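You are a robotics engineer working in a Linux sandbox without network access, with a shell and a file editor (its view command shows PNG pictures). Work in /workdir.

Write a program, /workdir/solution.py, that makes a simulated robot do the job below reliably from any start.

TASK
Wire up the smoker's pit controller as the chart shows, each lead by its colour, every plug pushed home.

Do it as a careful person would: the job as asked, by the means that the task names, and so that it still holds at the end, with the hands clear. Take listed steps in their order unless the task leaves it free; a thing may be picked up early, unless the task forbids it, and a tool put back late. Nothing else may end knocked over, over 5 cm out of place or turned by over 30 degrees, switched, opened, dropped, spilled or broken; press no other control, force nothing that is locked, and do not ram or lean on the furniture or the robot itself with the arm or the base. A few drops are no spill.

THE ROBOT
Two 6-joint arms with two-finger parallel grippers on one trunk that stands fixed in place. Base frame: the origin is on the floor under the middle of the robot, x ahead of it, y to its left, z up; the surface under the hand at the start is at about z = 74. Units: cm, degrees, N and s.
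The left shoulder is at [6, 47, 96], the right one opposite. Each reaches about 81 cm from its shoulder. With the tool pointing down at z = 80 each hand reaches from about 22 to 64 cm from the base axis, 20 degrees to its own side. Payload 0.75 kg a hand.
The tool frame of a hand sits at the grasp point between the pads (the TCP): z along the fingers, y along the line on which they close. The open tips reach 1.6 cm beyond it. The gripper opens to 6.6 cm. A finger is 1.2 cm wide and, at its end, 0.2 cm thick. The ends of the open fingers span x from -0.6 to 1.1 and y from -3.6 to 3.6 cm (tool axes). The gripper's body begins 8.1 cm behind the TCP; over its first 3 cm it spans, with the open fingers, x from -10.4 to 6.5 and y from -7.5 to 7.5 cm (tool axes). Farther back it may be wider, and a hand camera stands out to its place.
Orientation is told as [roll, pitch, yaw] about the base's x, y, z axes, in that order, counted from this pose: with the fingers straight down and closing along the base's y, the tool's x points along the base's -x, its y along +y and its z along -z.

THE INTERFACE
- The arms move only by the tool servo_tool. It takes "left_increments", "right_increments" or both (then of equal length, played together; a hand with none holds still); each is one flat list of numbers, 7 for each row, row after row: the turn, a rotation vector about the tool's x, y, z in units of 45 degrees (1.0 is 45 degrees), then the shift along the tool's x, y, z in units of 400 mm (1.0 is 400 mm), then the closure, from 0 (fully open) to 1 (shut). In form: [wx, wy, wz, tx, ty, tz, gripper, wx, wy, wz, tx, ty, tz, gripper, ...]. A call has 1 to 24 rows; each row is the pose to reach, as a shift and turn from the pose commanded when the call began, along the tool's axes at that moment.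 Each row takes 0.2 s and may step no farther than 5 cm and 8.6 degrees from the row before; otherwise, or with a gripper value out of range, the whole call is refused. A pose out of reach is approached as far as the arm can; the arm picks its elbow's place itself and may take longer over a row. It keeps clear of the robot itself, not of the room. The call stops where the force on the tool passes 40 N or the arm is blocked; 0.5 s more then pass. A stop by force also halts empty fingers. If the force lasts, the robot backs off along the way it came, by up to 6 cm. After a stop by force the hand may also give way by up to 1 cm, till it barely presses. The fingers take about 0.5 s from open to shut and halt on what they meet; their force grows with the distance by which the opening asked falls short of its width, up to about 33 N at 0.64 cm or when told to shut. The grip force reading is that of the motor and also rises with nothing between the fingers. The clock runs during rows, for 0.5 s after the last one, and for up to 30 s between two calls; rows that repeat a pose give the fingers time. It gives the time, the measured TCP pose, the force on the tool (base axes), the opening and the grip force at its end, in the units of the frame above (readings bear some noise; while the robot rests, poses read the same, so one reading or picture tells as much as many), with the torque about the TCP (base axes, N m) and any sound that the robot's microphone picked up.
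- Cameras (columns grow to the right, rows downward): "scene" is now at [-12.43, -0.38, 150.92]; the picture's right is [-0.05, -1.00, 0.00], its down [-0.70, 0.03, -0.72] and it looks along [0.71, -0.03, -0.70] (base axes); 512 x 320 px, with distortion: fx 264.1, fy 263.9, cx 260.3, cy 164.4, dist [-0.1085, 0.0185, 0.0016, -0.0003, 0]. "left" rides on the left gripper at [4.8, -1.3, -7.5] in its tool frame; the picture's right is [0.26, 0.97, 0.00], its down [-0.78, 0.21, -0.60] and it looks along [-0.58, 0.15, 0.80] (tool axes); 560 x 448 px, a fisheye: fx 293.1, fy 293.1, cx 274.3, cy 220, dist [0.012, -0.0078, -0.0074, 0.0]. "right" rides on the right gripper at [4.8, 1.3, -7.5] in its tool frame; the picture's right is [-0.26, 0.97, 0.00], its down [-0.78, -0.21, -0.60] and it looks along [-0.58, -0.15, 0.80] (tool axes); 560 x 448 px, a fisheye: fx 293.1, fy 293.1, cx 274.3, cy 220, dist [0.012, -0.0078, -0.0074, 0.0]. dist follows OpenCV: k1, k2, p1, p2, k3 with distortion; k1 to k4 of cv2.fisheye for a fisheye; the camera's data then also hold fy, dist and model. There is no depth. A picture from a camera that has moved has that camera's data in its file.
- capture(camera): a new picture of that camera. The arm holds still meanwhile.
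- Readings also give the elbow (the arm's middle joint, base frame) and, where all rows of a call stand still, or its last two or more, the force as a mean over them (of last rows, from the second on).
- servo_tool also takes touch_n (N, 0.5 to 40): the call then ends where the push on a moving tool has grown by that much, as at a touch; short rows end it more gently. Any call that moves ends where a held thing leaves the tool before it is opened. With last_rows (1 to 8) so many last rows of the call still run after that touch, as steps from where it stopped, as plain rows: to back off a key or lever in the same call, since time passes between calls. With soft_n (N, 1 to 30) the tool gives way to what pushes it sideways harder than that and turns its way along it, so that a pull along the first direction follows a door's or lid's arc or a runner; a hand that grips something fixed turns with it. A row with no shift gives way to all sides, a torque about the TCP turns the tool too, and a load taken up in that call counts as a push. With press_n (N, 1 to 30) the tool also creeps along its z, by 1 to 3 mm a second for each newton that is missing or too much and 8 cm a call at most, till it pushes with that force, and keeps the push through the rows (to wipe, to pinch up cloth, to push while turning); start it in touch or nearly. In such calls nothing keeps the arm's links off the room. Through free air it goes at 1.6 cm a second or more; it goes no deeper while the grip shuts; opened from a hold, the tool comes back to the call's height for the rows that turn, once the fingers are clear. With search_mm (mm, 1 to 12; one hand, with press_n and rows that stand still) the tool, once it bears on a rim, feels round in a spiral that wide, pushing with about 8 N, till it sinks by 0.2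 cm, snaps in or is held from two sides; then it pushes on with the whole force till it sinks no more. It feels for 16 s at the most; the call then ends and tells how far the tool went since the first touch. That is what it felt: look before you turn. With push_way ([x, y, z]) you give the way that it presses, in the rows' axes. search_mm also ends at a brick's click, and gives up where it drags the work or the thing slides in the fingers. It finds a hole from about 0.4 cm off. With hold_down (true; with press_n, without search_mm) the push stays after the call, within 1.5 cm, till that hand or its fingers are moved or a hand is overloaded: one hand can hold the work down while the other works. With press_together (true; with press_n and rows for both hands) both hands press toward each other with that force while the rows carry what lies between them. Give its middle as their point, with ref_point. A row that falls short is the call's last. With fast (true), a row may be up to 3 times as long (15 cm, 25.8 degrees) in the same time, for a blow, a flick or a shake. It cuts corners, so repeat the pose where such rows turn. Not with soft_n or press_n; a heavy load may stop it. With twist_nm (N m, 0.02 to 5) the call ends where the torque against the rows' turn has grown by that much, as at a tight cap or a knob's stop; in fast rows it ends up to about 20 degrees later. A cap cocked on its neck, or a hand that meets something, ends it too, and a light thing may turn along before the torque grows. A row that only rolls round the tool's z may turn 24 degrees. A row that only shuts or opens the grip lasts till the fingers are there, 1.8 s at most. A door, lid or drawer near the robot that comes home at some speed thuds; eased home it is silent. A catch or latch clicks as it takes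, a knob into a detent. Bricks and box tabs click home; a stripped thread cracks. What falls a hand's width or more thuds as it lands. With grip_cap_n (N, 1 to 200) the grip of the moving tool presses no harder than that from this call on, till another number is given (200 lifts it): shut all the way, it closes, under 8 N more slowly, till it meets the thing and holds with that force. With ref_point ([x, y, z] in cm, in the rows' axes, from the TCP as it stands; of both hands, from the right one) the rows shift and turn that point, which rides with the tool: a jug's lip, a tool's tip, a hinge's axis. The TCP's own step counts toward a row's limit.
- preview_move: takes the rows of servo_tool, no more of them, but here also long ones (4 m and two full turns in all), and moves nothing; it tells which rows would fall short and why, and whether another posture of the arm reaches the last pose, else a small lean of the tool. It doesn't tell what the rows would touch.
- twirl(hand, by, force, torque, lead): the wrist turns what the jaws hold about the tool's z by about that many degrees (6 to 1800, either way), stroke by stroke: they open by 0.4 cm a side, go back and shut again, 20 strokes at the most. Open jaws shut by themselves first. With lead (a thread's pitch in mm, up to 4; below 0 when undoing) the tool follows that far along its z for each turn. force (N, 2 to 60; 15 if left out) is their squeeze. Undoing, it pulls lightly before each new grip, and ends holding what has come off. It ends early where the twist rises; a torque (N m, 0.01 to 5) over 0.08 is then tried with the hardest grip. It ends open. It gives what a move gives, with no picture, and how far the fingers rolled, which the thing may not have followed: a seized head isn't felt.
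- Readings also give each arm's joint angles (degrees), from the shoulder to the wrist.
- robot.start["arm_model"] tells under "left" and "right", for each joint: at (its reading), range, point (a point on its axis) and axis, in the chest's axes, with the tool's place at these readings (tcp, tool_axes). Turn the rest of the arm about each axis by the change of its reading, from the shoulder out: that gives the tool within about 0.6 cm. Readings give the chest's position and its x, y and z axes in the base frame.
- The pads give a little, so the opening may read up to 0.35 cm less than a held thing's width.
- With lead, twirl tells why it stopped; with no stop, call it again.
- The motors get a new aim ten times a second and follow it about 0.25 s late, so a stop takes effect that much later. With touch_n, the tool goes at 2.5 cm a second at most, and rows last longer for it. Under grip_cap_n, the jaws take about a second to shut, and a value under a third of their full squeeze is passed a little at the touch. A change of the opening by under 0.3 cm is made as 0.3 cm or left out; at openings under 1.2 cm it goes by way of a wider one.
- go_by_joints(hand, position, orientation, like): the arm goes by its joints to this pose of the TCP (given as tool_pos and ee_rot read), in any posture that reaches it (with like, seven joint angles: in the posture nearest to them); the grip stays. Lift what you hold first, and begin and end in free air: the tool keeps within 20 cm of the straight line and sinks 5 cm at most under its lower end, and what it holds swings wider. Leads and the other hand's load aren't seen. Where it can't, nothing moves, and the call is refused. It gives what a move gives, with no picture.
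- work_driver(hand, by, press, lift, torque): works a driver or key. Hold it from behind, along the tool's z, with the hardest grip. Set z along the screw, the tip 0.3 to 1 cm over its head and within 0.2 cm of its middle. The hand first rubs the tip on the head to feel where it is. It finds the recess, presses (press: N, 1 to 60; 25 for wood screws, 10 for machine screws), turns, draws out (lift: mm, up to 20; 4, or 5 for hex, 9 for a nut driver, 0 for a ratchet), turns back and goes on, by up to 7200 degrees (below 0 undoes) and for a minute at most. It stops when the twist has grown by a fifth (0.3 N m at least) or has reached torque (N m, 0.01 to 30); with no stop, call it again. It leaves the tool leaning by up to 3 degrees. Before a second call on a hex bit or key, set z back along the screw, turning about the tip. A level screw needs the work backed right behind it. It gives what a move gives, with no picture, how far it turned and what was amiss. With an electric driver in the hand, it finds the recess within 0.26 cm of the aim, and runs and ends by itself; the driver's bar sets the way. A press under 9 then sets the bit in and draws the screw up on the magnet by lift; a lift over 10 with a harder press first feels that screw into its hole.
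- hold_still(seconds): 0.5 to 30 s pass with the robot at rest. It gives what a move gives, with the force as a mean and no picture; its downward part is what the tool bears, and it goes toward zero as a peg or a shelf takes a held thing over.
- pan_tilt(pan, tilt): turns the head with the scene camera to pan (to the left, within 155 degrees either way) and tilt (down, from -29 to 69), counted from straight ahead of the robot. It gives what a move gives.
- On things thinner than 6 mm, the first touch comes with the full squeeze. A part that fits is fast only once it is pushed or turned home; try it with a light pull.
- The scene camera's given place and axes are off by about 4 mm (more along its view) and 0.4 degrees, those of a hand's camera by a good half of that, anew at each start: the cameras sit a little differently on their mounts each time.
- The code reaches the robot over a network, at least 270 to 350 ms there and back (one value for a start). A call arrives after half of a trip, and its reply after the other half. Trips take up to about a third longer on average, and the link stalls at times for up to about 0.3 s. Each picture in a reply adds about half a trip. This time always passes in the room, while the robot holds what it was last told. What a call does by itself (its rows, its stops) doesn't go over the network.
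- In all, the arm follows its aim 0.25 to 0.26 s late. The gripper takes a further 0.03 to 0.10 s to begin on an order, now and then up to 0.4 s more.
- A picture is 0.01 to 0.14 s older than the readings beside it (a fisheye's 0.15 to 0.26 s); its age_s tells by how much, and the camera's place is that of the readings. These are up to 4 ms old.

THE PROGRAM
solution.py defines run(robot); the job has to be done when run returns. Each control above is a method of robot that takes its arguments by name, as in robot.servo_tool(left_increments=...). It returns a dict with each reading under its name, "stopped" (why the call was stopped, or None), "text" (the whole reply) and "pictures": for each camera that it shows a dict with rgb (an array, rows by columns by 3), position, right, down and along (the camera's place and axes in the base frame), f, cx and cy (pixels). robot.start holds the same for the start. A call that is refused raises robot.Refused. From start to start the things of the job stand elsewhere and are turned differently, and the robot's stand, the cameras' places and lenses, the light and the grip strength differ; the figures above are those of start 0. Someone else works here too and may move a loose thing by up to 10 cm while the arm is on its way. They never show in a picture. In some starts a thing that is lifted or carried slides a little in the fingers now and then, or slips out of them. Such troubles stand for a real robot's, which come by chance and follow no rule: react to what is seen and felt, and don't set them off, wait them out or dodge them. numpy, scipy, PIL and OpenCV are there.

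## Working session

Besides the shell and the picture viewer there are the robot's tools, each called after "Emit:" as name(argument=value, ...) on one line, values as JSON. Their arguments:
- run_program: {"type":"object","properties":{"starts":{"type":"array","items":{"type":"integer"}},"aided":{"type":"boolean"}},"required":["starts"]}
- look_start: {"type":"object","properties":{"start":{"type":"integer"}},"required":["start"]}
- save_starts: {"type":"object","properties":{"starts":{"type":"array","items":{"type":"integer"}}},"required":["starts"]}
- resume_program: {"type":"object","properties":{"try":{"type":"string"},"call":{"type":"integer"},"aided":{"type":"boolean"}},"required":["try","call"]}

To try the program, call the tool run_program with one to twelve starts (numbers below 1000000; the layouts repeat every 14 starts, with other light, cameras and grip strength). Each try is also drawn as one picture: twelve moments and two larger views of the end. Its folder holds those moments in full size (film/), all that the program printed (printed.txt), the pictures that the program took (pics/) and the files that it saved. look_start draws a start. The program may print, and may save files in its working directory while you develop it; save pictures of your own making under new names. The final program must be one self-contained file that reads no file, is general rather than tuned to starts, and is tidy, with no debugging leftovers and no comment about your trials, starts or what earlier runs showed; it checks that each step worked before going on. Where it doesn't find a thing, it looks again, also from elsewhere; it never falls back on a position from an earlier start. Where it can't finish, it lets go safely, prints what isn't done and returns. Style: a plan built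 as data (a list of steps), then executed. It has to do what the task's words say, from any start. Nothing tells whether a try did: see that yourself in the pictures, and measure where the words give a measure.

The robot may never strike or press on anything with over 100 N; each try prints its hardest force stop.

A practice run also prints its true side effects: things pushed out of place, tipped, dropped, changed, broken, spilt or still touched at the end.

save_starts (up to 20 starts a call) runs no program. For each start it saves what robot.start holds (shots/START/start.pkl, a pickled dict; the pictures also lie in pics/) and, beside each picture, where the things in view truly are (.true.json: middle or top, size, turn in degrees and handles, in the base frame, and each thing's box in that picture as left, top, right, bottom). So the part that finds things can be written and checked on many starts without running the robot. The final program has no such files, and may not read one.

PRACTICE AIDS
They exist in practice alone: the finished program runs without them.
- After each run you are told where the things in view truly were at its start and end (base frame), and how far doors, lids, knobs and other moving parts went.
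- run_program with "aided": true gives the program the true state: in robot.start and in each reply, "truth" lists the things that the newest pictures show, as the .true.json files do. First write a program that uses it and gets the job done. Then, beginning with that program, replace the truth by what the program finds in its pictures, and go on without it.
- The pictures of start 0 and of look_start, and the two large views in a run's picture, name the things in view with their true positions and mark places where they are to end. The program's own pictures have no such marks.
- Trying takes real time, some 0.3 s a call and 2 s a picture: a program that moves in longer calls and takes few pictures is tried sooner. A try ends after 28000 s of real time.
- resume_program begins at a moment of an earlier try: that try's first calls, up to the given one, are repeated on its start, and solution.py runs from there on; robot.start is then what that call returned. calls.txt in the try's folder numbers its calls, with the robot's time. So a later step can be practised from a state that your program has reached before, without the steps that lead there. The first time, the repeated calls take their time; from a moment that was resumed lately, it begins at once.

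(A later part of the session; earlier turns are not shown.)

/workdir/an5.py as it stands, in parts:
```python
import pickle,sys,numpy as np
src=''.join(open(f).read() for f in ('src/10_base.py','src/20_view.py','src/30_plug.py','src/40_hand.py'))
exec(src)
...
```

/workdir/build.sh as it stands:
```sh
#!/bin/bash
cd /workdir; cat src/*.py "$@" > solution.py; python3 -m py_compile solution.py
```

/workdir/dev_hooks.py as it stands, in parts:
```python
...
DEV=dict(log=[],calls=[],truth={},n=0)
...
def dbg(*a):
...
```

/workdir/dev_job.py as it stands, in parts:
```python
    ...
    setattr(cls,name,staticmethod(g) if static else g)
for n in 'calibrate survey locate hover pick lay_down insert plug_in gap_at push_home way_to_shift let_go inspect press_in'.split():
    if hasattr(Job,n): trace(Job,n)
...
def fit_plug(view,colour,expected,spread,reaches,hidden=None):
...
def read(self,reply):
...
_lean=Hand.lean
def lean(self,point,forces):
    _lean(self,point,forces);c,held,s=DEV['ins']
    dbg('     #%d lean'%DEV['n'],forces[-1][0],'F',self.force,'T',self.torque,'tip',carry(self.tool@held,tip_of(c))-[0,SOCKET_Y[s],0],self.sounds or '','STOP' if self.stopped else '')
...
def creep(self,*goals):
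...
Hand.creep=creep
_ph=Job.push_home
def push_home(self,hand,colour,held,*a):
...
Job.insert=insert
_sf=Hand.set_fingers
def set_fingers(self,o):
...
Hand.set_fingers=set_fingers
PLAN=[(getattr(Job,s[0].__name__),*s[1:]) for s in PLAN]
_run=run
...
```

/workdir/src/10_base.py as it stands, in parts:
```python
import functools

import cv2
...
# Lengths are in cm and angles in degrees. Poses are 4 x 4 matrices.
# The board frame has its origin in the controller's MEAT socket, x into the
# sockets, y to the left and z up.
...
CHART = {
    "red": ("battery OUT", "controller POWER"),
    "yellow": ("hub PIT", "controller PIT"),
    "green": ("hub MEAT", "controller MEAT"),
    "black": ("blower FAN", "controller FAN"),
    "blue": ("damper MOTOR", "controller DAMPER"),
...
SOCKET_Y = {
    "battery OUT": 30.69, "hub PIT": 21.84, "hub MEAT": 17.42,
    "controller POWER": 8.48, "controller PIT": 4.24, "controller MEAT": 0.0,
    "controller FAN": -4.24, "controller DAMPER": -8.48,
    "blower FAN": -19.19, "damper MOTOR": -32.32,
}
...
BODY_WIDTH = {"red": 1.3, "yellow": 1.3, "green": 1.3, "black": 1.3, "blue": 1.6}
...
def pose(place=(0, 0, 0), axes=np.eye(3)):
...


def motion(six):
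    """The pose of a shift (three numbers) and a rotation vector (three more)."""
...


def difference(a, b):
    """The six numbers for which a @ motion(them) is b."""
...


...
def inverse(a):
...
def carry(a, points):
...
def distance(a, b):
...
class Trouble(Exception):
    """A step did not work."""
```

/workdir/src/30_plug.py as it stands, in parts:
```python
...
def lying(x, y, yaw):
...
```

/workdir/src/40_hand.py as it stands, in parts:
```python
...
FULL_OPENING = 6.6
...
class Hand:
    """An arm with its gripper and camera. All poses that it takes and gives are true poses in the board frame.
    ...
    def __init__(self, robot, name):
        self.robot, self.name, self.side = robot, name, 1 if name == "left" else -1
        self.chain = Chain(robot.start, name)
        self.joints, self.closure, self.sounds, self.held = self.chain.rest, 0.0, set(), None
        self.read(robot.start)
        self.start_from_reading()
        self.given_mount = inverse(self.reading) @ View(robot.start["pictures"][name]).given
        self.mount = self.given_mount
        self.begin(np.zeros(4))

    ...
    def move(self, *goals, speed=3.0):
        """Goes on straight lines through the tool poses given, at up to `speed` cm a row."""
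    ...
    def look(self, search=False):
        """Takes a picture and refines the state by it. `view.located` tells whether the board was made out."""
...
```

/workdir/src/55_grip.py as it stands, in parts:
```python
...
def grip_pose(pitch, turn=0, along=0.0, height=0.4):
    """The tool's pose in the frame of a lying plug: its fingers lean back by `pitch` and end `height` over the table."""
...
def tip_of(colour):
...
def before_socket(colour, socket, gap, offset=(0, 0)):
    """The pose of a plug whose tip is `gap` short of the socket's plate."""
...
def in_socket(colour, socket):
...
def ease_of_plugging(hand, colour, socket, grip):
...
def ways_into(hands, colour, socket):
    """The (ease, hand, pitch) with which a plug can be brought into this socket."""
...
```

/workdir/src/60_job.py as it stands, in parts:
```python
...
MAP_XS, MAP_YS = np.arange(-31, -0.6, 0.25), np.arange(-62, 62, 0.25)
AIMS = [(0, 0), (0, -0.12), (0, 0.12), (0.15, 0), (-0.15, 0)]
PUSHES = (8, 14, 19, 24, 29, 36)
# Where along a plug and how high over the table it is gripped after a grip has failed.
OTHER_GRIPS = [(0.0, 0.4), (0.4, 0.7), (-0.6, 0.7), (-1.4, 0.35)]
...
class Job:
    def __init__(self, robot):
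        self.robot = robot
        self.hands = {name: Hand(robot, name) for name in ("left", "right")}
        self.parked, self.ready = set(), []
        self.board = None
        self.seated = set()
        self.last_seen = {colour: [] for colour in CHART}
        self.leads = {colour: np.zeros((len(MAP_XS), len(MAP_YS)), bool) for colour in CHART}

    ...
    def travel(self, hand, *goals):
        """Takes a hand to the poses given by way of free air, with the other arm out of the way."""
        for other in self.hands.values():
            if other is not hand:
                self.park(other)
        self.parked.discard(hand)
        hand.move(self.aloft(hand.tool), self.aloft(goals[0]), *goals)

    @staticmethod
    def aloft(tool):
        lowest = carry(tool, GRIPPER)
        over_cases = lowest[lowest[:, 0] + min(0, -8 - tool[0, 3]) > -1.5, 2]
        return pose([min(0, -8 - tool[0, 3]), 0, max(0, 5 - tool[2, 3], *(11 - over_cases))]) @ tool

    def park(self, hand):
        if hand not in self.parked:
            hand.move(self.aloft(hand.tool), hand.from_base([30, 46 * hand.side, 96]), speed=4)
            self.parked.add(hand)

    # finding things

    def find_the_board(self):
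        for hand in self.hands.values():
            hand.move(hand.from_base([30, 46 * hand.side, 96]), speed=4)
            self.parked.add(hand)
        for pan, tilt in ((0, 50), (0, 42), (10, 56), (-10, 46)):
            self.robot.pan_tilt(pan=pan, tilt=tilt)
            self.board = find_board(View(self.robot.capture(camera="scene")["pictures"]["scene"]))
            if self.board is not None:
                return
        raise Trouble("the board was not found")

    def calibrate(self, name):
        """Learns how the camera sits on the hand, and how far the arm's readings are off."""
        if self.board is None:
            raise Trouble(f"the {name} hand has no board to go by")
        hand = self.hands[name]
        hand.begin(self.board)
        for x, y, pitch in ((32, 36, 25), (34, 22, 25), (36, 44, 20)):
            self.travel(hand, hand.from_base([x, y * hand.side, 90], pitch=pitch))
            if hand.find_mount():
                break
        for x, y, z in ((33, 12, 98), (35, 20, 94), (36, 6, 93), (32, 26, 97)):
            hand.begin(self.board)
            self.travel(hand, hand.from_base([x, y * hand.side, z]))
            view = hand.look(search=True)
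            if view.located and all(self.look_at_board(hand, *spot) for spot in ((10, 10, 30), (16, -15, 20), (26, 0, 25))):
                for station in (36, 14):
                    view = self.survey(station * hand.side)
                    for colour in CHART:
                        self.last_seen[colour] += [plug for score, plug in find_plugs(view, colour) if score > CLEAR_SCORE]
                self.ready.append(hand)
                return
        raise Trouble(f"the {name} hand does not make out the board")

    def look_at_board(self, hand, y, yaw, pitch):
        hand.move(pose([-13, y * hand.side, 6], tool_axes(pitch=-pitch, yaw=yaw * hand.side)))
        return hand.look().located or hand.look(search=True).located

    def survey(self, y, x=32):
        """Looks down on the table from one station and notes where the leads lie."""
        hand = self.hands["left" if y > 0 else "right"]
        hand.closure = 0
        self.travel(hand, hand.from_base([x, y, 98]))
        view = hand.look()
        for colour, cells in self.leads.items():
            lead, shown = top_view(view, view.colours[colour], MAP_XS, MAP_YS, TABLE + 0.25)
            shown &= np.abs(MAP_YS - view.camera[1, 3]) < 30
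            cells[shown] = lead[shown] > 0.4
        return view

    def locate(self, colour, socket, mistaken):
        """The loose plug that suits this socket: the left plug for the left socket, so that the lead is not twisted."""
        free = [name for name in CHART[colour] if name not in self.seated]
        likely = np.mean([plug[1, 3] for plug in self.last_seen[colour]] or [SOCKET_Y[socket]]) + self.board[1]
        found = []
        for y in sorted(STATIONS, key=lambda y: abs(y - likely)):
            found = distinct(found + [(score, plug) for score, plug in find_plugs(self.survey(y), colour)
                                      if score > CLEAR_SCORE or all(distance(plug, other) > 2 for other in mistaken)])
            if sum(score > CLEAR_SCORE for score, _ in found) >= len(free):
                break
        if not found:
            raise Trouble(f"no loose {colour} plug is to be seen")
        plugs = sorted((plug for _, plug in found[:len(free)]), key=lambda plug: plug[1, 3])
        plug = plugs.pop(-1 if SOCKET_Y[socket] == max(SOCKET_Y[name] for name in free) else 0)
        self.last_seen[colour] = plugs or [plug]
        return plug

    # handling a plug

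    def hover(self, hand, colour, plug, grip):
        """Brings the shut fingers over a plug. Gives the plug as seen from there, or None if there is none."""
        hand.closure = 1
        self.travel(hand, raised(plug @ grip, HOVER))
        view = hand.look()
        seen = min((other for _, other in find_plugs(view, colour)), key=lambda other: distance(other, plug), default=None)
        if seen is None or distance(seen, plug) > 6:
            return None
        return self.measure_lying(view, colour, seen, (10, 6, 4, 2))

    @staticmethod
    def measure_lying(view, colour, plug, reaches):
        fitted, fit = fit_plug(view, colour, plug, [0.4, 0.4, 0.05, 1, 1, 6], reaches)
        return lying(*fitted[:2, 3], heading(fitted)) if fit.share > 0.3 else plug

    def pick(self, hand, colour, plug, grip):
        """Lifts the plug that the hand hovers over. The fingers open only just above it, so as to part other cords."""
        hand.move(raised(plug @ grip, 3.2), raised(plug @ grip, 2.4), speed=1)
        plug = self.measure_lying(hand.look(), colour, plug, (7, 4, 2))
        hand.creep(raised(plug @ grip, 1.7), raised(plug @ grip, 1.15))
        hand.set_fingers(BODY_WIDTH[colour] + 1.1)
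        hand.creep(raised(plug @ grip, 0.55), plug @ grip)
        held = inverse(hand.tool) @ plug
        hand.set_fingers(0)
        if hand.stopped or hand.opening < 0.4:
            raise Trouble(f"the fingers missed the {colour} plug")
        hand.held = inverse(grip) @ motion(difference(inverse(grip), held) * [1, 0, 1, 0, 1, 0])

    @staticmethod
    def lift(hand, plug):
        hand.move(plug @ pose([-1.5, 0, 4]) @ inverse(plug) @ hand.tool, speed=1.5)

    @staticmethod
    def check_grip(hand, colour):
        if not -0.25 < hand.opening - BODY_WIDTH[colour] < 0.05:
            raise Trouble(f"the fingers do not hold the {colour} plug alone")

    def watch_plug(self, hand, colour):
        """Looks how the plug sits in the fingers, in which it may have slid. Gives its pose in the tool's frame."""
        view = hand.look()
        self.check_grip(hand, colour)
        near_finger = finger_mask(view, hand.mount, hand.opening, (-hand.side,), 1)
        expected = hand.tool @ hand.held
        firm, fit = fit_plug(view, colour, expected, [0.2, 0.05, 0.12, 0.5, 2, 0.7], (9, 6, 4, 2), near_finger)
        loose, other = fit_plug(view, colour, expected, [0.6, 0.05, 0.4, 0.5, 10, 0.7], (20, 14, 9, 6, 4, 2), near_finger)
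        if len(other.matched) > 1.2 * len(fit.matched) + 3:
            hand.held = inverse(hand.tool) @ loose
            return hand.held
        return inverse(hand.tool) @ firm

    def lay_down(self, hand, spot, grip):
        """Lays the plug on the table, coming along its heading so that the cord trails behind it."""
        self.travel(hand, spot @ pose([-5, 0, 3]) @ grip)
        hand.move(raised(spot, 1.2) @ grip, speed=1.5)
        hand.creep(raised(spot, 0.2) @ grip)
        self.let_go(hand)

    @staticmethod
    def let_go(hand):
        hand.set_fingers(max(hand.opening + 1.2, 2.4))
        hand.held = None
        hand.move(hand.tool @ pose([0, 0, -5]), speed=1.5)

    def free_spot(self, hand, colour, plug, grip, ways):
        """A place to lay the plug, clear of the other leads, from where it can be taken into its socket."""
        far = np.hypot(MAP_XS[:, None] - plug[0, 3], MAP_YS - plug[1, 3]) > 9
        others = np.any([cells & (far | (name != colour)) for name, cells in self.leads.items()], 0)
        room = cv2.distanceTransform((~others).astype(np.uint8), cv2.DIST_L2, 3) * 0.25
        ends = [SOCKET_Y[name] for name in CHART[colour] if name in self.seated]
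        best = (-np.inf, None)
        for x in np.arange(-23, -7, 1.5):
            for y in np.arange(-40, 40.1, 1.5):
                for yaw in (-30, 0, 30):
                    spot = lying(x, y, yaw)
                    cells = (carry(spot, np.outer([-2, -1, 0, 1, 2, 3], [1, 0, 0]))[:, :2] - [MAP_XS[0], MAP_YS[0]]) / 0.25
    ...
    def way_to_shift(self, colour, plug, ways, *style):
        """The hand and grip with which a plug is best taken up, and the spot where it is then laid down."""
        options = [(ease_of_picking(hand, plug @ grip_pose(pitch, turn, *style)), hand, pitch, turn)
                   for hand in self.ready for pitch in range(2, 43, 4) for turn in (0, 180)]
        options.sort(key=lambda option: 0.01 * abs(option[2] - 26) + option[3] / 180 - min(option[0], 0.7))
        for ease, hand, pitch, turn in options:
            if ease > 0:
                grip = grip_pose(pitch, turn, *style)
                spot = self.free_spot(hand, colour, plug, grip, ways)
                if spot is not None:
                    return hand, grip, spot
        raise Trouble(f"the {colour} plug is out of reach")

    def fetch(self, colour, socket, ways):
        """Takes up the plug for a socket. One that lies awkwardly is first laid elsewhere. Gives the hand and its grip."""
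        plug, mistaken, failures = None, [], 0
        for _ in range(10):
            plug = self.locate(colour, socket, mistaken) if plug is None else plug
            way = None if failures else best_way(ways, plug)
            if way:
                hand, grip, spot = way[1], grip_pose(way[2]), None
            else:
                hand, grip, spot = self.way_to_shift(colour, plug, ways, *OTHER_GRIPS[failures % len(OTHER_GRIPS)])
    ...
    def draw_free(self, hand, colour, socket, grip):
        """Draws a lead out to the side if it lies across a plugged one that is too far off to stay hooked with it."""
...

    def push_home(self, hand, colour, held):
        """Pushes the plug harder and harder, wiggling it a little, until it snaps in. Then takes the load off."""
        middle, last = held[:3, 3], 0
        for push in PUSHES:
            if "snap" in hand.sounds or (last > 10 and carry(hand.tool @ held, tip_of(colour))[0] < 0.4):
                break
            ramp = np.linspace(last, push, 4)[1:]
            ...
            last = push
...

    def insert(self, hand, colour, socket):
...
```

```bash
cd /workdir; cat > an14.py <<'E'
import sys,re,glob
import numpy as np
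def nums(s): return [float(x) for x in re.findall(r'-?\d+\.?\d*',s)]
for d in sorted(glob.glob('runs/%s_start*'%sys.argv[1])):
    L=open(d+'/dbg.txt').read().split('\n')
    creeps=[];leans=[];hand=None;fit=None
    for l in L:
        if ' look ' in l: hand=l.split()[2]
        if 'insert(' in l: name=l.split('insert(')[1][:-1]
        if ' fit ' in l and 'true' in l: fit=(fit[1] if fit else None,l)
        if 'creep err' in l: creeps.append(nums(l.split('err')[1].split(']')[0]))
        if ' lean ' in l:
            leans.append((nums(l.split('lean')[1].split('F')[0])[0],nums(l.split('tip')[1].split(']')[0]),'snap' in l))
            if leans[-1][0]<0:
                f=nums(fit[0].split('[')[1].split(']')[0])
                print(d[-7:],name[:30].ljust(30),'fit y%.2f yaw%.1f'%(f[1],f[5]),'pre',creeps[-2],'last',creeps[-1],'first',leans[0][1],'end',leans[-1][1],leans[-2][0],leans[-1][2]);leans=[]
E
python3 an14.py 012 | sed 's/controller //; s/_start//' | cut -c1-190
```

```text
1 right, blue, DAMPER fit y-0.04 yaw-0.5 pre [-0.02, 0.08, -0.07] last [-0.35, 0.16, -0.12] first [0.01, 0.21, -0.19] end [0.0, 0.22, -0.2] 14.0 False
1 right, blue, DAMPER fit y-0.04 yaw-0.6 pre [0.02, 0.04, -0.0] last [-0.09, 0.0, 0.03] first [0.42, -0.03, -0.09] end [1.35, -0.04, -0.05] 29.0 True
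1 right, blue, DAMPER fit y-0.04 yaw-0.9 pre [-0.04, 0.01, 0.0] last [-0.11, 0.01, -0.04] first [0.62, -0.06, 0.03] end [1.22, -0.03, 0.09] 36.0 False
1 right, blue, DAMPER fit y-0.05 yaw-0.7 pre [-0.07, 0.02, 0.0] last [-0.06, -0.0, 0.04] first [0.69, -0.03, 0.1] end [1.15, -0.02, 0.26] 36.0 False
1 right, blue, DAMPER fit y-0.07 yaw0.2 pre [-0.03, 0.12, 0.04] last [-0.14, -0.02, -0.1] first [0.51, -0.04, 0.24] end [1.71, -0.03, 1.15] 36.0 False
1 left, red, POWER    fit y0.05 yaw1.2 pre [0.06, -0.03, -0.05] last [-0.21, 0.05, -0.11] first [0.3, 0.1, -0.13] end [0.86, 0.09, -0.12] 19.0 True
1 left, red, POWER    fit y0.04 yaw0.2 pre [-0.01, 0.01, 0.06] last [-0.25, 0.03, -0.04] first [0.43, 0.02, 0.09] end [0.65, 0.04, 0.3] 36.0 False
1 left, red, POWER    fit y0.07 yaw0.3 pre [-0.04, -0.12, 0.03] last [-0.18, -0.08, -0.0] first [0.57, 0.07, 0.12] end [0.83, 0.08, 0.43] 36.0 False
1 left, red, POWER    fit y-0.01 yaw0.5 pre [0.05, -0.08, 0.04] last [-0.31, -0.15, -0.1] first [0.07, -0.19, -0.01] end [0.05, -0.39, 0.02] 14.0 False
1 left, red, POWER    fit y0.01 yaw0.9 pre [0.07, 0.02, -0.05] last [-0.12, -0.03, -0.08] first [0.54, 0.12, 0.17] end [1.44, 0.12, 1.08] 36.0 False
1 left, yellow, PIT   fit y0.03 yaw-1.3 pre [0.01, 0.12, 0.07] last [-0.07, -0.06, -0.05] first [0.7, -0.09, 0.4] end [0.93, -0.01, 0.79] 36.0 False
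2 right, blue, DAMPER fit y-0.02 yaw-1.1 pre [0.01, 0.01, 0.03] last [-0.22, 0.01, -0.05] first [0.52, -0.05, -0.06] end [1.21, -0.04, 0.04] 19.0 True
2 right, blue, DAMPER fit y-0.02 yaw-1.0 pre [0.03, 0.03, -0.04] last [-0.28, 0.03, -0.16] first [0.65, -0.04, 0.11] end [1.26, -0.04, 0.26] 19.0 True
2 right, blue, DAMPER fit y-0.03 yaw-0.2 pre [-0.1, 0.1, 0.02] last [-0.19, -0.01, -0.04] first [0.32, -0.02, -0.03] end [1.21, -0.05, -0.0] 24.0 True
2 left, red, POWER    fit y0.03 yaw0.2 pre [-0.01, 0.01, -0.04] last [-0.25, -0.02, -0.1] first [0.42, -0.0, -0.12] end [0.9, -0.01, -0.11] 19.0 True
2 left, red, POWER    fit y0.05 yaw1.0 pre [-0.1, -0.09, 0.02] last [-0.27, 0.06, -0.12] first [0.4, 0.08, 0.12] end [0.71, 0.07, 0.54] 36.0 False
2 left, red, POWER    fit y-0.01 yaw0.1 pre [0.05, -0.07, -0.02] last [-0.22, -0.03, -0.0] first [0.38, -0.03, -0.05] end [0.89, -0.04, 0.31] 14.0 True
2 left, red, POWER    fit y0.05 yaw-0.1 pre [-0.0, -0.02, 0.03] last [-0.12, 0.02, -0.02] first [0.4, 0.04, -0.06] end [1.01, 0.02, -0.06] 19.0 True
2 left, yellow, PIT   fit y0.05 yaw0.2 pre [0.0, -0.12, -0.03] last [-0.23, -0.07, -0.07] first [0.67, -0.01, 0.36] end [0.78, 0.03, 0.46] 36.0 False
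3 right, blue, DAMPER fit y-0.04 yaw-0.1 pre [0.0, -0.19, -0.09] last [-0.17, 0.03, 0.0] first [0.64, 0.0, 0.19] end [2.14, -0.15, 1.22] 36.0 False
3 left, red, POWER    fit y0.05 yaw0.2 pre [0.06, -0.09, -0.06] last [-0.25, 0.04, -0.06] first [0.4, 0.04, -0.07] end [0.9, 0.02, -0.05] 19.0 True
3 left, red, POWER    fit y0.04 yaw-0.0 pre [0.07, 0.13, -0.07] last [-0.21, 0.03, -0.1] first [0.49, -0.05, 0.21] end [0.82, 0.01, 0.5] 36.0 False
3 left, red, POWER    fit y0.01 yaw-0.3 pre [0.08, -0.1, 0.03] last [-0.12, -0.02, -0.01] first [0.5, 0.01, -0.03] end [1.11, 0.03, 0.41] 36.0 False
3 left, yellow, PIT   fit y0.06 yaw0.2 pre [-0.02, -0.12, 0.03] last [-0.33, -0.21, -0.11] first [0.05, -0.25, -0.16] end [0.02, -0.39, -0.28] 14.0 False
3 left, yellow, PIT   fit y0.05 yaw-0.1 pre [0.1, -0.16, 0.11] last [-0.19, 0.03, -0.04] first [0.46, 0.03, -0.12] end [1.37, 0.01, -0.1] 24.0 True
3 left, yellow, PIT   fit y0.05 yaw-0.2 pre [-0.01, 0.03, 0.03] last [-0.18, 0.03, -0.09] first [0.45, 0.06, -0.13] end [1.41, 0.05, -0.09] 24.0 True
3 left, yellow, PIT   fit y0.05 yaw-0.0 pre [0.03, -0.05, 0.02] last [-0.2, 0.01, -0.12] first [0.56, 0.05, 0.01] end [1.43, 0.03, 0.09] 19.0 True
4 right, blue, DAMPER fit y-0.04 yaw-1.6 pre [0.07, 0.1, 0.03] last [-0.3, 0.15, -0.02] first [0.05, 0.18, -0.3] end [0.06, 0.27, -0.36] 14.0 False
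4 right, blue, DAMPER fit y-0.05 yaw-1.5 pre [0.03, 0.11, 0.01] last [-0.32, 0.14, -0.13] first [0.03, 0.17, -0.36] end [0.01, 0.25, -0.39] 14.0 False
4 right, blue, DAMPER fit y-0.06 yaw-1.1 pre [-0.04, 0.1, -0.01] last [-0.3, 0.14, 0.0] first [0.37, -0.12, -0.09] end [1.29, -0.09, -0.06] 19.0 True
4 right, blue, DAMPER fit y-0.05 yaw-0.6 pre [-0.02, 0.09, 0.07] last [-0.17, -0.02, -0.04] first [0.6, -0.08, 0.09] end [1.09, -0.01, 0.22] 36.0 False
4 left, red, POWER    fit y0.07 yaw1.2 pre [0.09, -0.03, 0.01] last [-0.18, 0.06, -0.08] first [0.22, 0.09, -0.09] end [0.81, 0.09, -0.08] 19.0 True
4 left, red, POWER    fit y0.06 yaw0.7 pre [-0.07, 0.09, -0.06] last [-0.22, 0.04, -0.05] first [0.52, -0.01, 0.2] end [1.5, 0.08, 1.11] 36.0 False
4 left, red, POWER    fit y0.01 yaw0.3 pre [0.01, 0.0, -0.01] last [-0.07, 0.06, 0.02] first [0.62, 0.07, 0.19] end [0.92, 0.08, 0.69] 36.0 False
4 left, red, POWER    fit y0.01 yaw1.6 pre [-0.01, -0.11, 0.23] last [-0.24, -0.23, -0.04] first [0.76, -0.23, 0.49] end [0.73, -0.35, 0.48] 36.0 False
4 left, red, POWER    fit y0.01 yaw1.5 pre [0.05, 0.06, 0.06] last [0.07, -0.01, 0.04] first [1.35, 0.47, 0.18] end [1.4, 0.55, 0.17] 36.0 False
4 left, red, POWER    fit y-0.01 yaw0.0 pre [0.01, 0.04, 0.03] last [0.02, 0.08, 0.03] first [1.11, 0.37, 0.4] end [1.96, 1.11, 0.66] 36.0 False
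4 left, yellow, PIT   fit y0.06 yaw0.5 pre [-0.1, -0.07, 0.03] last [-0.16, -0.04, -0.13] first [0.23, -0.03, -0.14] end [1.5, 0.05, -0.08] 24.0 True
4 left, yellow, PIT   fit y0.06 yaw0.1 pre [0.01, 0.0, -0.02] last [-0.19, -0.07, -0.08] first [0.62, 0.03, 0.26] end [0.91, 0.07, 0.35] 36.0 False
5 right, blue, DAMPER fit y-0.04 yaw-1.5 pre [-0.03, 0.09, 0.05] last [-0.42, 0.29, -0.12] first [-0.04, 0.33, -0.16] end [-0.06, 0.33, -0.21] 14.0 False
5 right, blue, DAMPER fit y-0.03 yaw-1.1 pre [0.02, -0.0, 0.09] last [-0.15, -0.04, 0.06] first [0.54, -0.08, -0.06] end [1.28, -0.09, 0.03] 24.0 True
5 left, red, POWER    fit y0.04 yaw0.2 pre [0.03, -0.09, 0.1] last [-0.12, 0.04, -0.11] first [0.58, 0.03, 0.16] end [1.64, 0.07, 0.94] 36.0 False
5 left, yellow, PIT   fit y0.03 yaw0.1 pre [0.14, -0.1, 0.08] last [-0.28, 0.01, -0.07] first [0.49, 0.05, 0.2] end [1.15, 0.06, 0.39] 36.0 False
5 left, yellow, PIT   fit y0.07 yaw0.8 pre [0.06, 0.04, -0.13] last [-0.27, -0.22, -0.14] first [0.31, -0.65, 0.11] end [1.83, -0.13, 1.08] 36.0 False
5 left, yellow, PIT   fit y0.01 yaw0.1 pre [0.06, -0.0, -0.03] last [0.0, 0.04, 0.03] first [1.36, 0.5, 0.61] end [1.94, 1.02, 0.92] 36.0 False
5 left, yellow, PIT   fit y0.00 yaw0.1 pre [-0.05, 0.07, -0.05] last [-0.06, 0.01, 0.09] first [1.57, 0.48, 0.53] end [1.99, 0.71, 0.65] 36.0 False
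5 left, yellow, PIT   fit y0.02 yaw0.1 pre [0.03, -0.05, 0.1] last [-0.01, -0.06, -0.01] first [1.42, 0.17, 0.41] end [2.0, 0.71, 0.42] 36.0 False
6 right, blue, DAMPER fit y-0.04 yaw-1.1 pre [0.1, 0.09, 0.11] last [-0.35, 0.3, -0.18] first [-0.01, 0.33, -0.22] end [0.0, 0.4, -0.31] 14.0 False
6 right, blue, DAMPER fit y-0.05 yaw-0.6 pre [-0.07, 0.07, 0.1] last [-0.35, 0.28, -0.09] first [0.01, 0.33, -0.25] end [-0.01, 0.36, -0.33] 14.0 False
6 right, blue, DAMPER fit y-0.05 yaw-0.2 pre [-0.08, 0.05, 0.01] last [-0.36, 0.16, -0.09] first [-0.01, 0.18, -0.01] end [-0.03, 0.28, -0.27] 14.0 False
6 right, blue, DAMPER fit y-0.05 yaw-0.3 pre [-0.0, 0.04, -0.01] last [-0.36, 0.11, -0.15] first [0.0, 0.31, -0.18] end [-0.04, 0.32, -0.24] 14.0 False
6 right, blue, DAMPER fit y-0.03 yaw0.1 pre [-0.01, 0.09, -0.04] last [-0.12, 0.07, -0.0] first [0.35, -0.04, -0.02] end [1.29, -0.04, 0.0] 24.0 True
6 right, blue, DAMPER fit y-0.03 yaw0.2 pre [0.06, 0.01, 0.01] last [-0.18, 0.02, -0.09] first [0.65, -0.02, 0.05] end [1.33, 0.03, 0.21] 19.0 True
6 right, blue, DAMPER fit y-0.03 yaw0.9 pre [-0.01, -0.03, -0.06] last [-0.19, 0.01, -0.05] first [0.49, -0.03, -0.03] end [1.19, -0.05, 0.01] 19.0 True
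6 left, red, POWER    fit y0.01 yaw-0.4 pre [0.01, 0.01, -0.08] last [-0.12, -0.02, -0.11] first [0.54, -0.01, -0.03] end [0.97, 0.04, 0.28] 36.0 False
6 right, yellow, PIT  fit y-0.03 yaw0.1 pre [0.02, 0.08, 0.0] last [-0.22, 0.12, -0.08] first [0.47, 0.02, -0.04] end [1.41, -0.01, 0.0] 19.0 True
6 right, yellow, PIT  fit y-0.02 yaw0.3 pre [-0.05, -0.03, 0.11] last [-0.39, 0.31, -0.13] first [-0.03, 0.83, 0.17] end [0.1, 1.08, 0.38] 14.0 False
6 right, yellow, PIT  fit y-0.05 yaw0.6 pre [-0.04, 0.08, 0.02] last [-0.13, -0.02, -0.0] first [0.68, 0.05, 0.44] end [2.25, 0.14, 1.92] 36.0 False
```

```bash
cd /workdir; grep -h -A2 "gap_at(" runs/01[12]_start*/dbg.txt | grep -E "fit " | cut -c1-170
```

```text
     fit blue [-0.07 -0.03  0.01  5.87  0.47  0.8 ] 49/60 [-1.47 -8.51  0.01] [5.9 0.4 0.8] true [47.8, -13.4, 78.5] 0 tilt 1 mine [48.6, -13.9, 78.3]
     fit red [ 0.04  0.03 -0.   -0.04  0.11  0.79] 38/42 [-1.36  8.51 -0.  ] [-0.   0.1  0.8] true [47.6, 3.4, 78.5] 1 tilt -2 mine [47.6, 3.7, 78.2]
     fit yellow [-0.01  0.04  0.   -1.86  0.56 -0.38] 54/54 [-1.41  4.28  0.  ] [-1.9  0.6 -0.4] true [52.8, 4.2, 78.5] 0 tilt -1 mine [52.5, 4.5, 78.0]
     fit blue [-0.16 -0.03  0.01  2.34 -0.27  0.08] 45/55 [-1.56 -8.51  0.01] [ 2.3 -0.3  0.1] true [52.7, -13.4, 78.4] 0 tilt 2 mine [53.1, -13.5, 78.4]
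```

```bash
cd /workdir; cp -r src v/src_012; python3 - <<'E'
s=open('src/60_job.py').read()
a=s.index('    def push_home(self')
s=s[:a]+'''    @staticmethod
    def depth(hand, colour):
        """How far the tip of the plug in the hand has gone into its socket."""
        return carry(hand.tool @ hand.held, tip_of(colour))[0]

    def push_home(self, hand, colour):
        """Pushes the plug harder and harder, wiggling it a little, until it snaps in. Then takes the load off."""
        middle, last = hand.held[:3, 3], 0
        sway = [(5 * np.sin(turn), 5 * np.cos(turn)) for turn in np.radians(np.arange(0, 360, 45))]
        for push, least_depth in PUSHES:
            if "snap" in hand.sounds or hand.stopped or self.depth(hand, colour) < least_depth:
                break
            ramp = [(force, 0, 0) for force in np.linspace(last, push, 4)[1:]]
            hand.lean(middle, ramp + [(push, *side) for side in sway] + [(push, 0, 0)] * 2)
            last = push
        hand.lean(middle, [(0.5 * last, 0, 0)] * (not hand.stopped) + [(-2, 0, 0)] * 3)
        return "snap" in hand.sounds

    def withdraw(self, hand, colour):
        hand.move(pose([-1.5 - self.depth(hand, colour), 0, 0]) @ hand.tool, speed=0.6)

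    def insert(self, hand, colour, socket):
        """Brings the plug up to the socket in small steps and pushes it home. After a miss it aims a little aside."""
        def tool(gap):
            return before_socket(colour, socket, gap, (outwards * hand.side, upwards)) @ inverse(hand.held)

        for outwards, upwards in AIMS:
            hand.move(tool(3.2), speed=1.5)
            for gaps in ((2.5,), (1.8, 1.25)):
                hand.creep(*map(tool, gaps))
                self.watch_plug(hand, colour)
                if ease_of_plugging(hand, colour, socket, inverse(hand.held)) < -0.5:
                    raise Trouble(f"the {colour} plug has turned in the fingers")
            hand.sounds.discard("snap")
            hand.creep(*map(tool, (0.9, 0.6, 0.35, 0.12, -0.25)))
            if self.push_home(hand, colour):
                return
            self.withdraw(hand, colour)
        raise Trouble(f"the {colour} plug does not go into {socket}")

    def put_away(self, hand, colour, origin, grip, ways):
        """Lays down the plug after a mishap. One that is stuck in its socket is left there."""
        if hand.opening < 0.4 or self.depth(hand, colour) > 0.15:
            self.let_go(hand)
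        else:
            spot = self.free_spot(hand, colour, origin, grip, ways)
            self.lay_down(hand, origin if spot is None else spot, grip)

    def gap_at(self, hand, colour, socket, grip):
        """How far a plug of this colour stands out of the socket, or None if none is seen there."""
        home = in_socket(colour, socket)
        hand.closure = 1 - (BODY_WIDTH[colour] + 1.2) / FULL_OPENING
        for shift in ([0, 0, -5], [0, 2 * hand.side, -8], [0, -2 * hand.side, -8]):
            self.travel(hand, home @ grip @ pose(shift))
            view = hand.look()
            plug, fit = max((fit_plug(view, colour, pose([-out, 0, 0]) @ home, spread, (9, 6, 4, 2)) for out, spread in
                             ((0, [0.4, 0.03, 0.03, 10, 1, 1]), (0.8, [0.4, 0.05, 0.06, 10, 2, 2]))),
                            key=lambda result: len(result[1].matched))
            if view.located and fit.share > 0.4 and fit.expected > 15:
                return home[0, 3] - plug[0, 3]
        return None

    def take_hold(self, hand, colour, socket, grip, gap):
        """Grips a plug that stands out of its socket by `gap`."""
        tool = pose([-gap, 0, 0]) @ in_socket(colour, socket) @ grip
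        hand.move(tool @ pose([0, 0, -4]), speed=1.5)
        hand.creep(*(tool @ pose([0, 0, -back]) for back in (3, 2, 1.2, 0.5, 0)))
        hand.set_fingers(0)
        hand.held = hand.gripped = inverse(grip)
        hand.sounds.discard("snap")

    def plug_in(self, colour, socket):
        """Sees to it that a plug of this colour is home in the socket."""
        ways = ways_into(self.ready, colour, socket)
        if not ways:
            raise Trouble(f"{socket} is out of reach")
        _, hand, pitch = max(ways, key=lambda way: way[0])
        grip = grip_pose(pitch)
        for tries_left in range(5, -1, -1):
            gap = self.gap_at(hand, colour, socket, grip) if socket in self.handled else None
            if gap is not None and gap < HOME_GAP:
                self.seated.add(socket)
                return
            self.seated.discard(socket)
            if not tries_left:
                raise Trouble(f"the {colour} lead could not be plugged into {socket}")
            if gap is None:
                hand, grip, origin = self.fetch(colour, socket, ways)
            else:
                origin = lying(-12, SOCKET_Y[socket], 0)
                self.take_hold(hand, colour, socket, grip, gap)
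            self.handled.append(socket)
            try:
                if gap is None:
                    self.draw_free(hand, colour, socket, grip)
                    self.travel(hand, before_socket(colour, socket, 4.5, (0, 1)) @ grip)
                    self.insert(hand, colour, socket)
                elif not self.push_home(hand, colour):
                    self.withdraw(hand, colour)
                    self.insert(hand, colour, socket)
                self.let_go(hand)
            except Trouble as trouble:
                print(f"{trouble}; trying again")
                self.put_away(hand, colour, origin, grip, ways)

    def check_wiring(self):
        """Goes over all sockets again, until a round finds nothing to mend."""
        for _ in range(3):
            count = len(self.handled)
            for colour, socket in sorted(WIRING, key=lambda pair: SOCKET_Y[pair[1]]):
                self.attempt(Job.plug_in, colour, socket)
            if len(self.handled) == count:
                return

    def rest(self):
        for hand in self.hands.values():
            self.park(hand)

    def attempt(self, step, *details):
        """Runs a step. If it fails, the hands are left empty."""
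        try:
            step(self, *details)
        except (Trouble, self.robot.Refused) as trouble:
            print(trouble)
            for hand in self.hands.values():
                if hand.held is not None:
                    with contextlib.suppress(Trouble, self.robot.Refused):
                        self.let_go(hand)


WIRING = [(colour, socket) for colour in ("blue", "red", "yellow", "green", "black") for socket in CHART[colour]]
PLAN = [
    (Job.find_the_board,),
    (Job.calibrate, "left"),
    (Job.calibrate, "right"),
    *[(Job.plug_in, colour, socket) for colour, socket in WIRING],
    (Job.check_wiring,),
    (Job.rest,),
]


def run(robot):
    job = Job(robot)
    for step, *details in PLAN:
        job.attempt(step, *details)
    for colour, socket in WIRING:
        if socket not in job.seated:
            print(f"Not done: no {colour} plug is home in {socket}")
'''
s=s.replace('''AIMS = [(0, 0), (0, -0.12), (0, 0.12), (0.15, 0), (-0.15, 0)]
PUSHES = (8, 14, 19, 24, 29, 36)
''','''# Where a plug's tip is aimed, one try after the other: towards the arm's own side, and upwards.
AIMS = [(0.08, 0.02), (0.16, 0.04), (0.08, 0.14), (0, 0), (0.08, -0.12), (0.25, 0.1), (-0.1, 0.08)]
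# The pushes in N, each with the depth that the tip must have reached for it.
PUSHES = [(8, -1), (14, 0.12), (19, 0.3), (24, 0.4), (29, 0.4), (36, 0.4)]
HOME_GAP = 0.3
''')
s=s.replace("        self.seated = set()\n","        self.seated, self.handled = set(), []\n")
s=s.replace('''        hand.held = inverse(grip) @ motion(difference(inverse(grip), held) * [1, 0, 1, 0, 1, 0])''','''        hand.held = hand.gripped = inverse(grip) @ motion(difference(inverse(grip), held) * [1, 0, 1, 0, 1, 0])''')
s=s.replace('''        """Looks how the plug sits in the fingers, in which it may have slid. Gives its pose in the tool's frame."""''','''        """Looks how the plug sits in the fingers, in which it may have slid."""''')
s=s.replace("        expected = hand.tool @ hand.held\n","        expected = hand.tool @ hand.gripped\n")
s=s.replace('''            hand.held = inverse(hand.tool) @ loose
            return hand.held
        return inverse(hand.tool) @ firm
''','''            hand.held = hand.gripped = inverse(hand.tool) @ loose
        else:
            hand.held = inverse(hand.tool) @ firm
''')
s=s.replace('''Gives the hand and its grip."""''','''Gives hand, grip and origin."""''')
s=s.replace('''                if way:
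                    return hand, grip
''','''                if way:
                    return hand, grip, plug
''')
s=s.replace('''        hand.move(self.aloft(hand.tool), self.aloft(goals[0]), *goals)
''','''        detour = [self.aloft(hand.tool), self.aloft(goals[0])] if distance(hand.tool, goals[0]) > 5 else []
        hand.move(*detour, *goals)
''')
open('src/60_job.py','w').write(s)
s=open('src/10_base.py').read()
s=s.replace("import functools\n","import contextlib\nimport functools\n")
open('src/10_base.py','w').write(s)
s=open('src/40_hand.py').read()
s=s.replace("        self.joints, self.closure, self.sounds, self.held = self.chain.rest, 0.0, set(), None\n","        self.joints, self.closure, self.sounds = self.chain.rest, 0.0, set()\n        self.gripped = self.held = None     # a plug's pose in the tool's frame: as it was gripped, and as last seen\n")
open('src/40_hand.py','w').write(s)
s=open('dev_job.py').read()
s=s.replace("inspect press_in","take_hold put_away withdraw draw_free check_wiring")
s=s.replace('''_lean(self,point,forces);c,held,s=DEV['ins']''','''_lean(self,point,forces);c,s=DEV['ins'];held=self.held''')
a=s.index('_ph=Job.push_home');b=s.index('_sf=Hand.set_fingers')
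s=s[:a]+'''_pi=Job.plug_in
def plug_in(self,colour,socket):
    DEV['ins']=(colour,socket);return _pi(self,colour,socket)
Job.plug_in=plug_in
'''+s[b:]
s=s.replace("PLAN=[(getattr(Job,s[0].__name__),*s[1:]) for s in PLAN]","PLAN=[(getattr(Job,n),*s[1:]) for n,s in zip(NAMES,PLAN)]")
s="\nNAMES=[s[0].__name__ for s in PLAN]"+s
open('dev_job.py','w').write(s)
E
./build.sh dev_hooks.py dev_job.py; grep -n "def travel" -A10 src/60_job.py; python3 -c "import solution" ; rm -f dbg.txt
```

```text
28:    def travel(self, hand, *goals):
29-        """Takes a hand to the poses given by way of free air, with the other arm out of the way."""
30-        for other in self.hands.values():
31-            if other is not hand:
32-                self.park(other)
33-        self.parked.discard(hand)
34-        detour = [self.aloft(hand.tool), self.aloft(goals[0])] if distance(hand.tool, goals[0]) > 5 else []
35-        hand.move(*detour, *goals)
36-
37-    @staticmethod
38-    def aloft(tool):
```

```bash
cd /workdir; sed -i 's/if distance(hand.tool, goals\[0\]) > 5 else \[\]/if np.abs(difference(hand.tool, goals[0])).max() > 5 else []/' src/60_job.py; ./build.sh dev_hooks.py dev_job.py
```

```text
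(no output)
```

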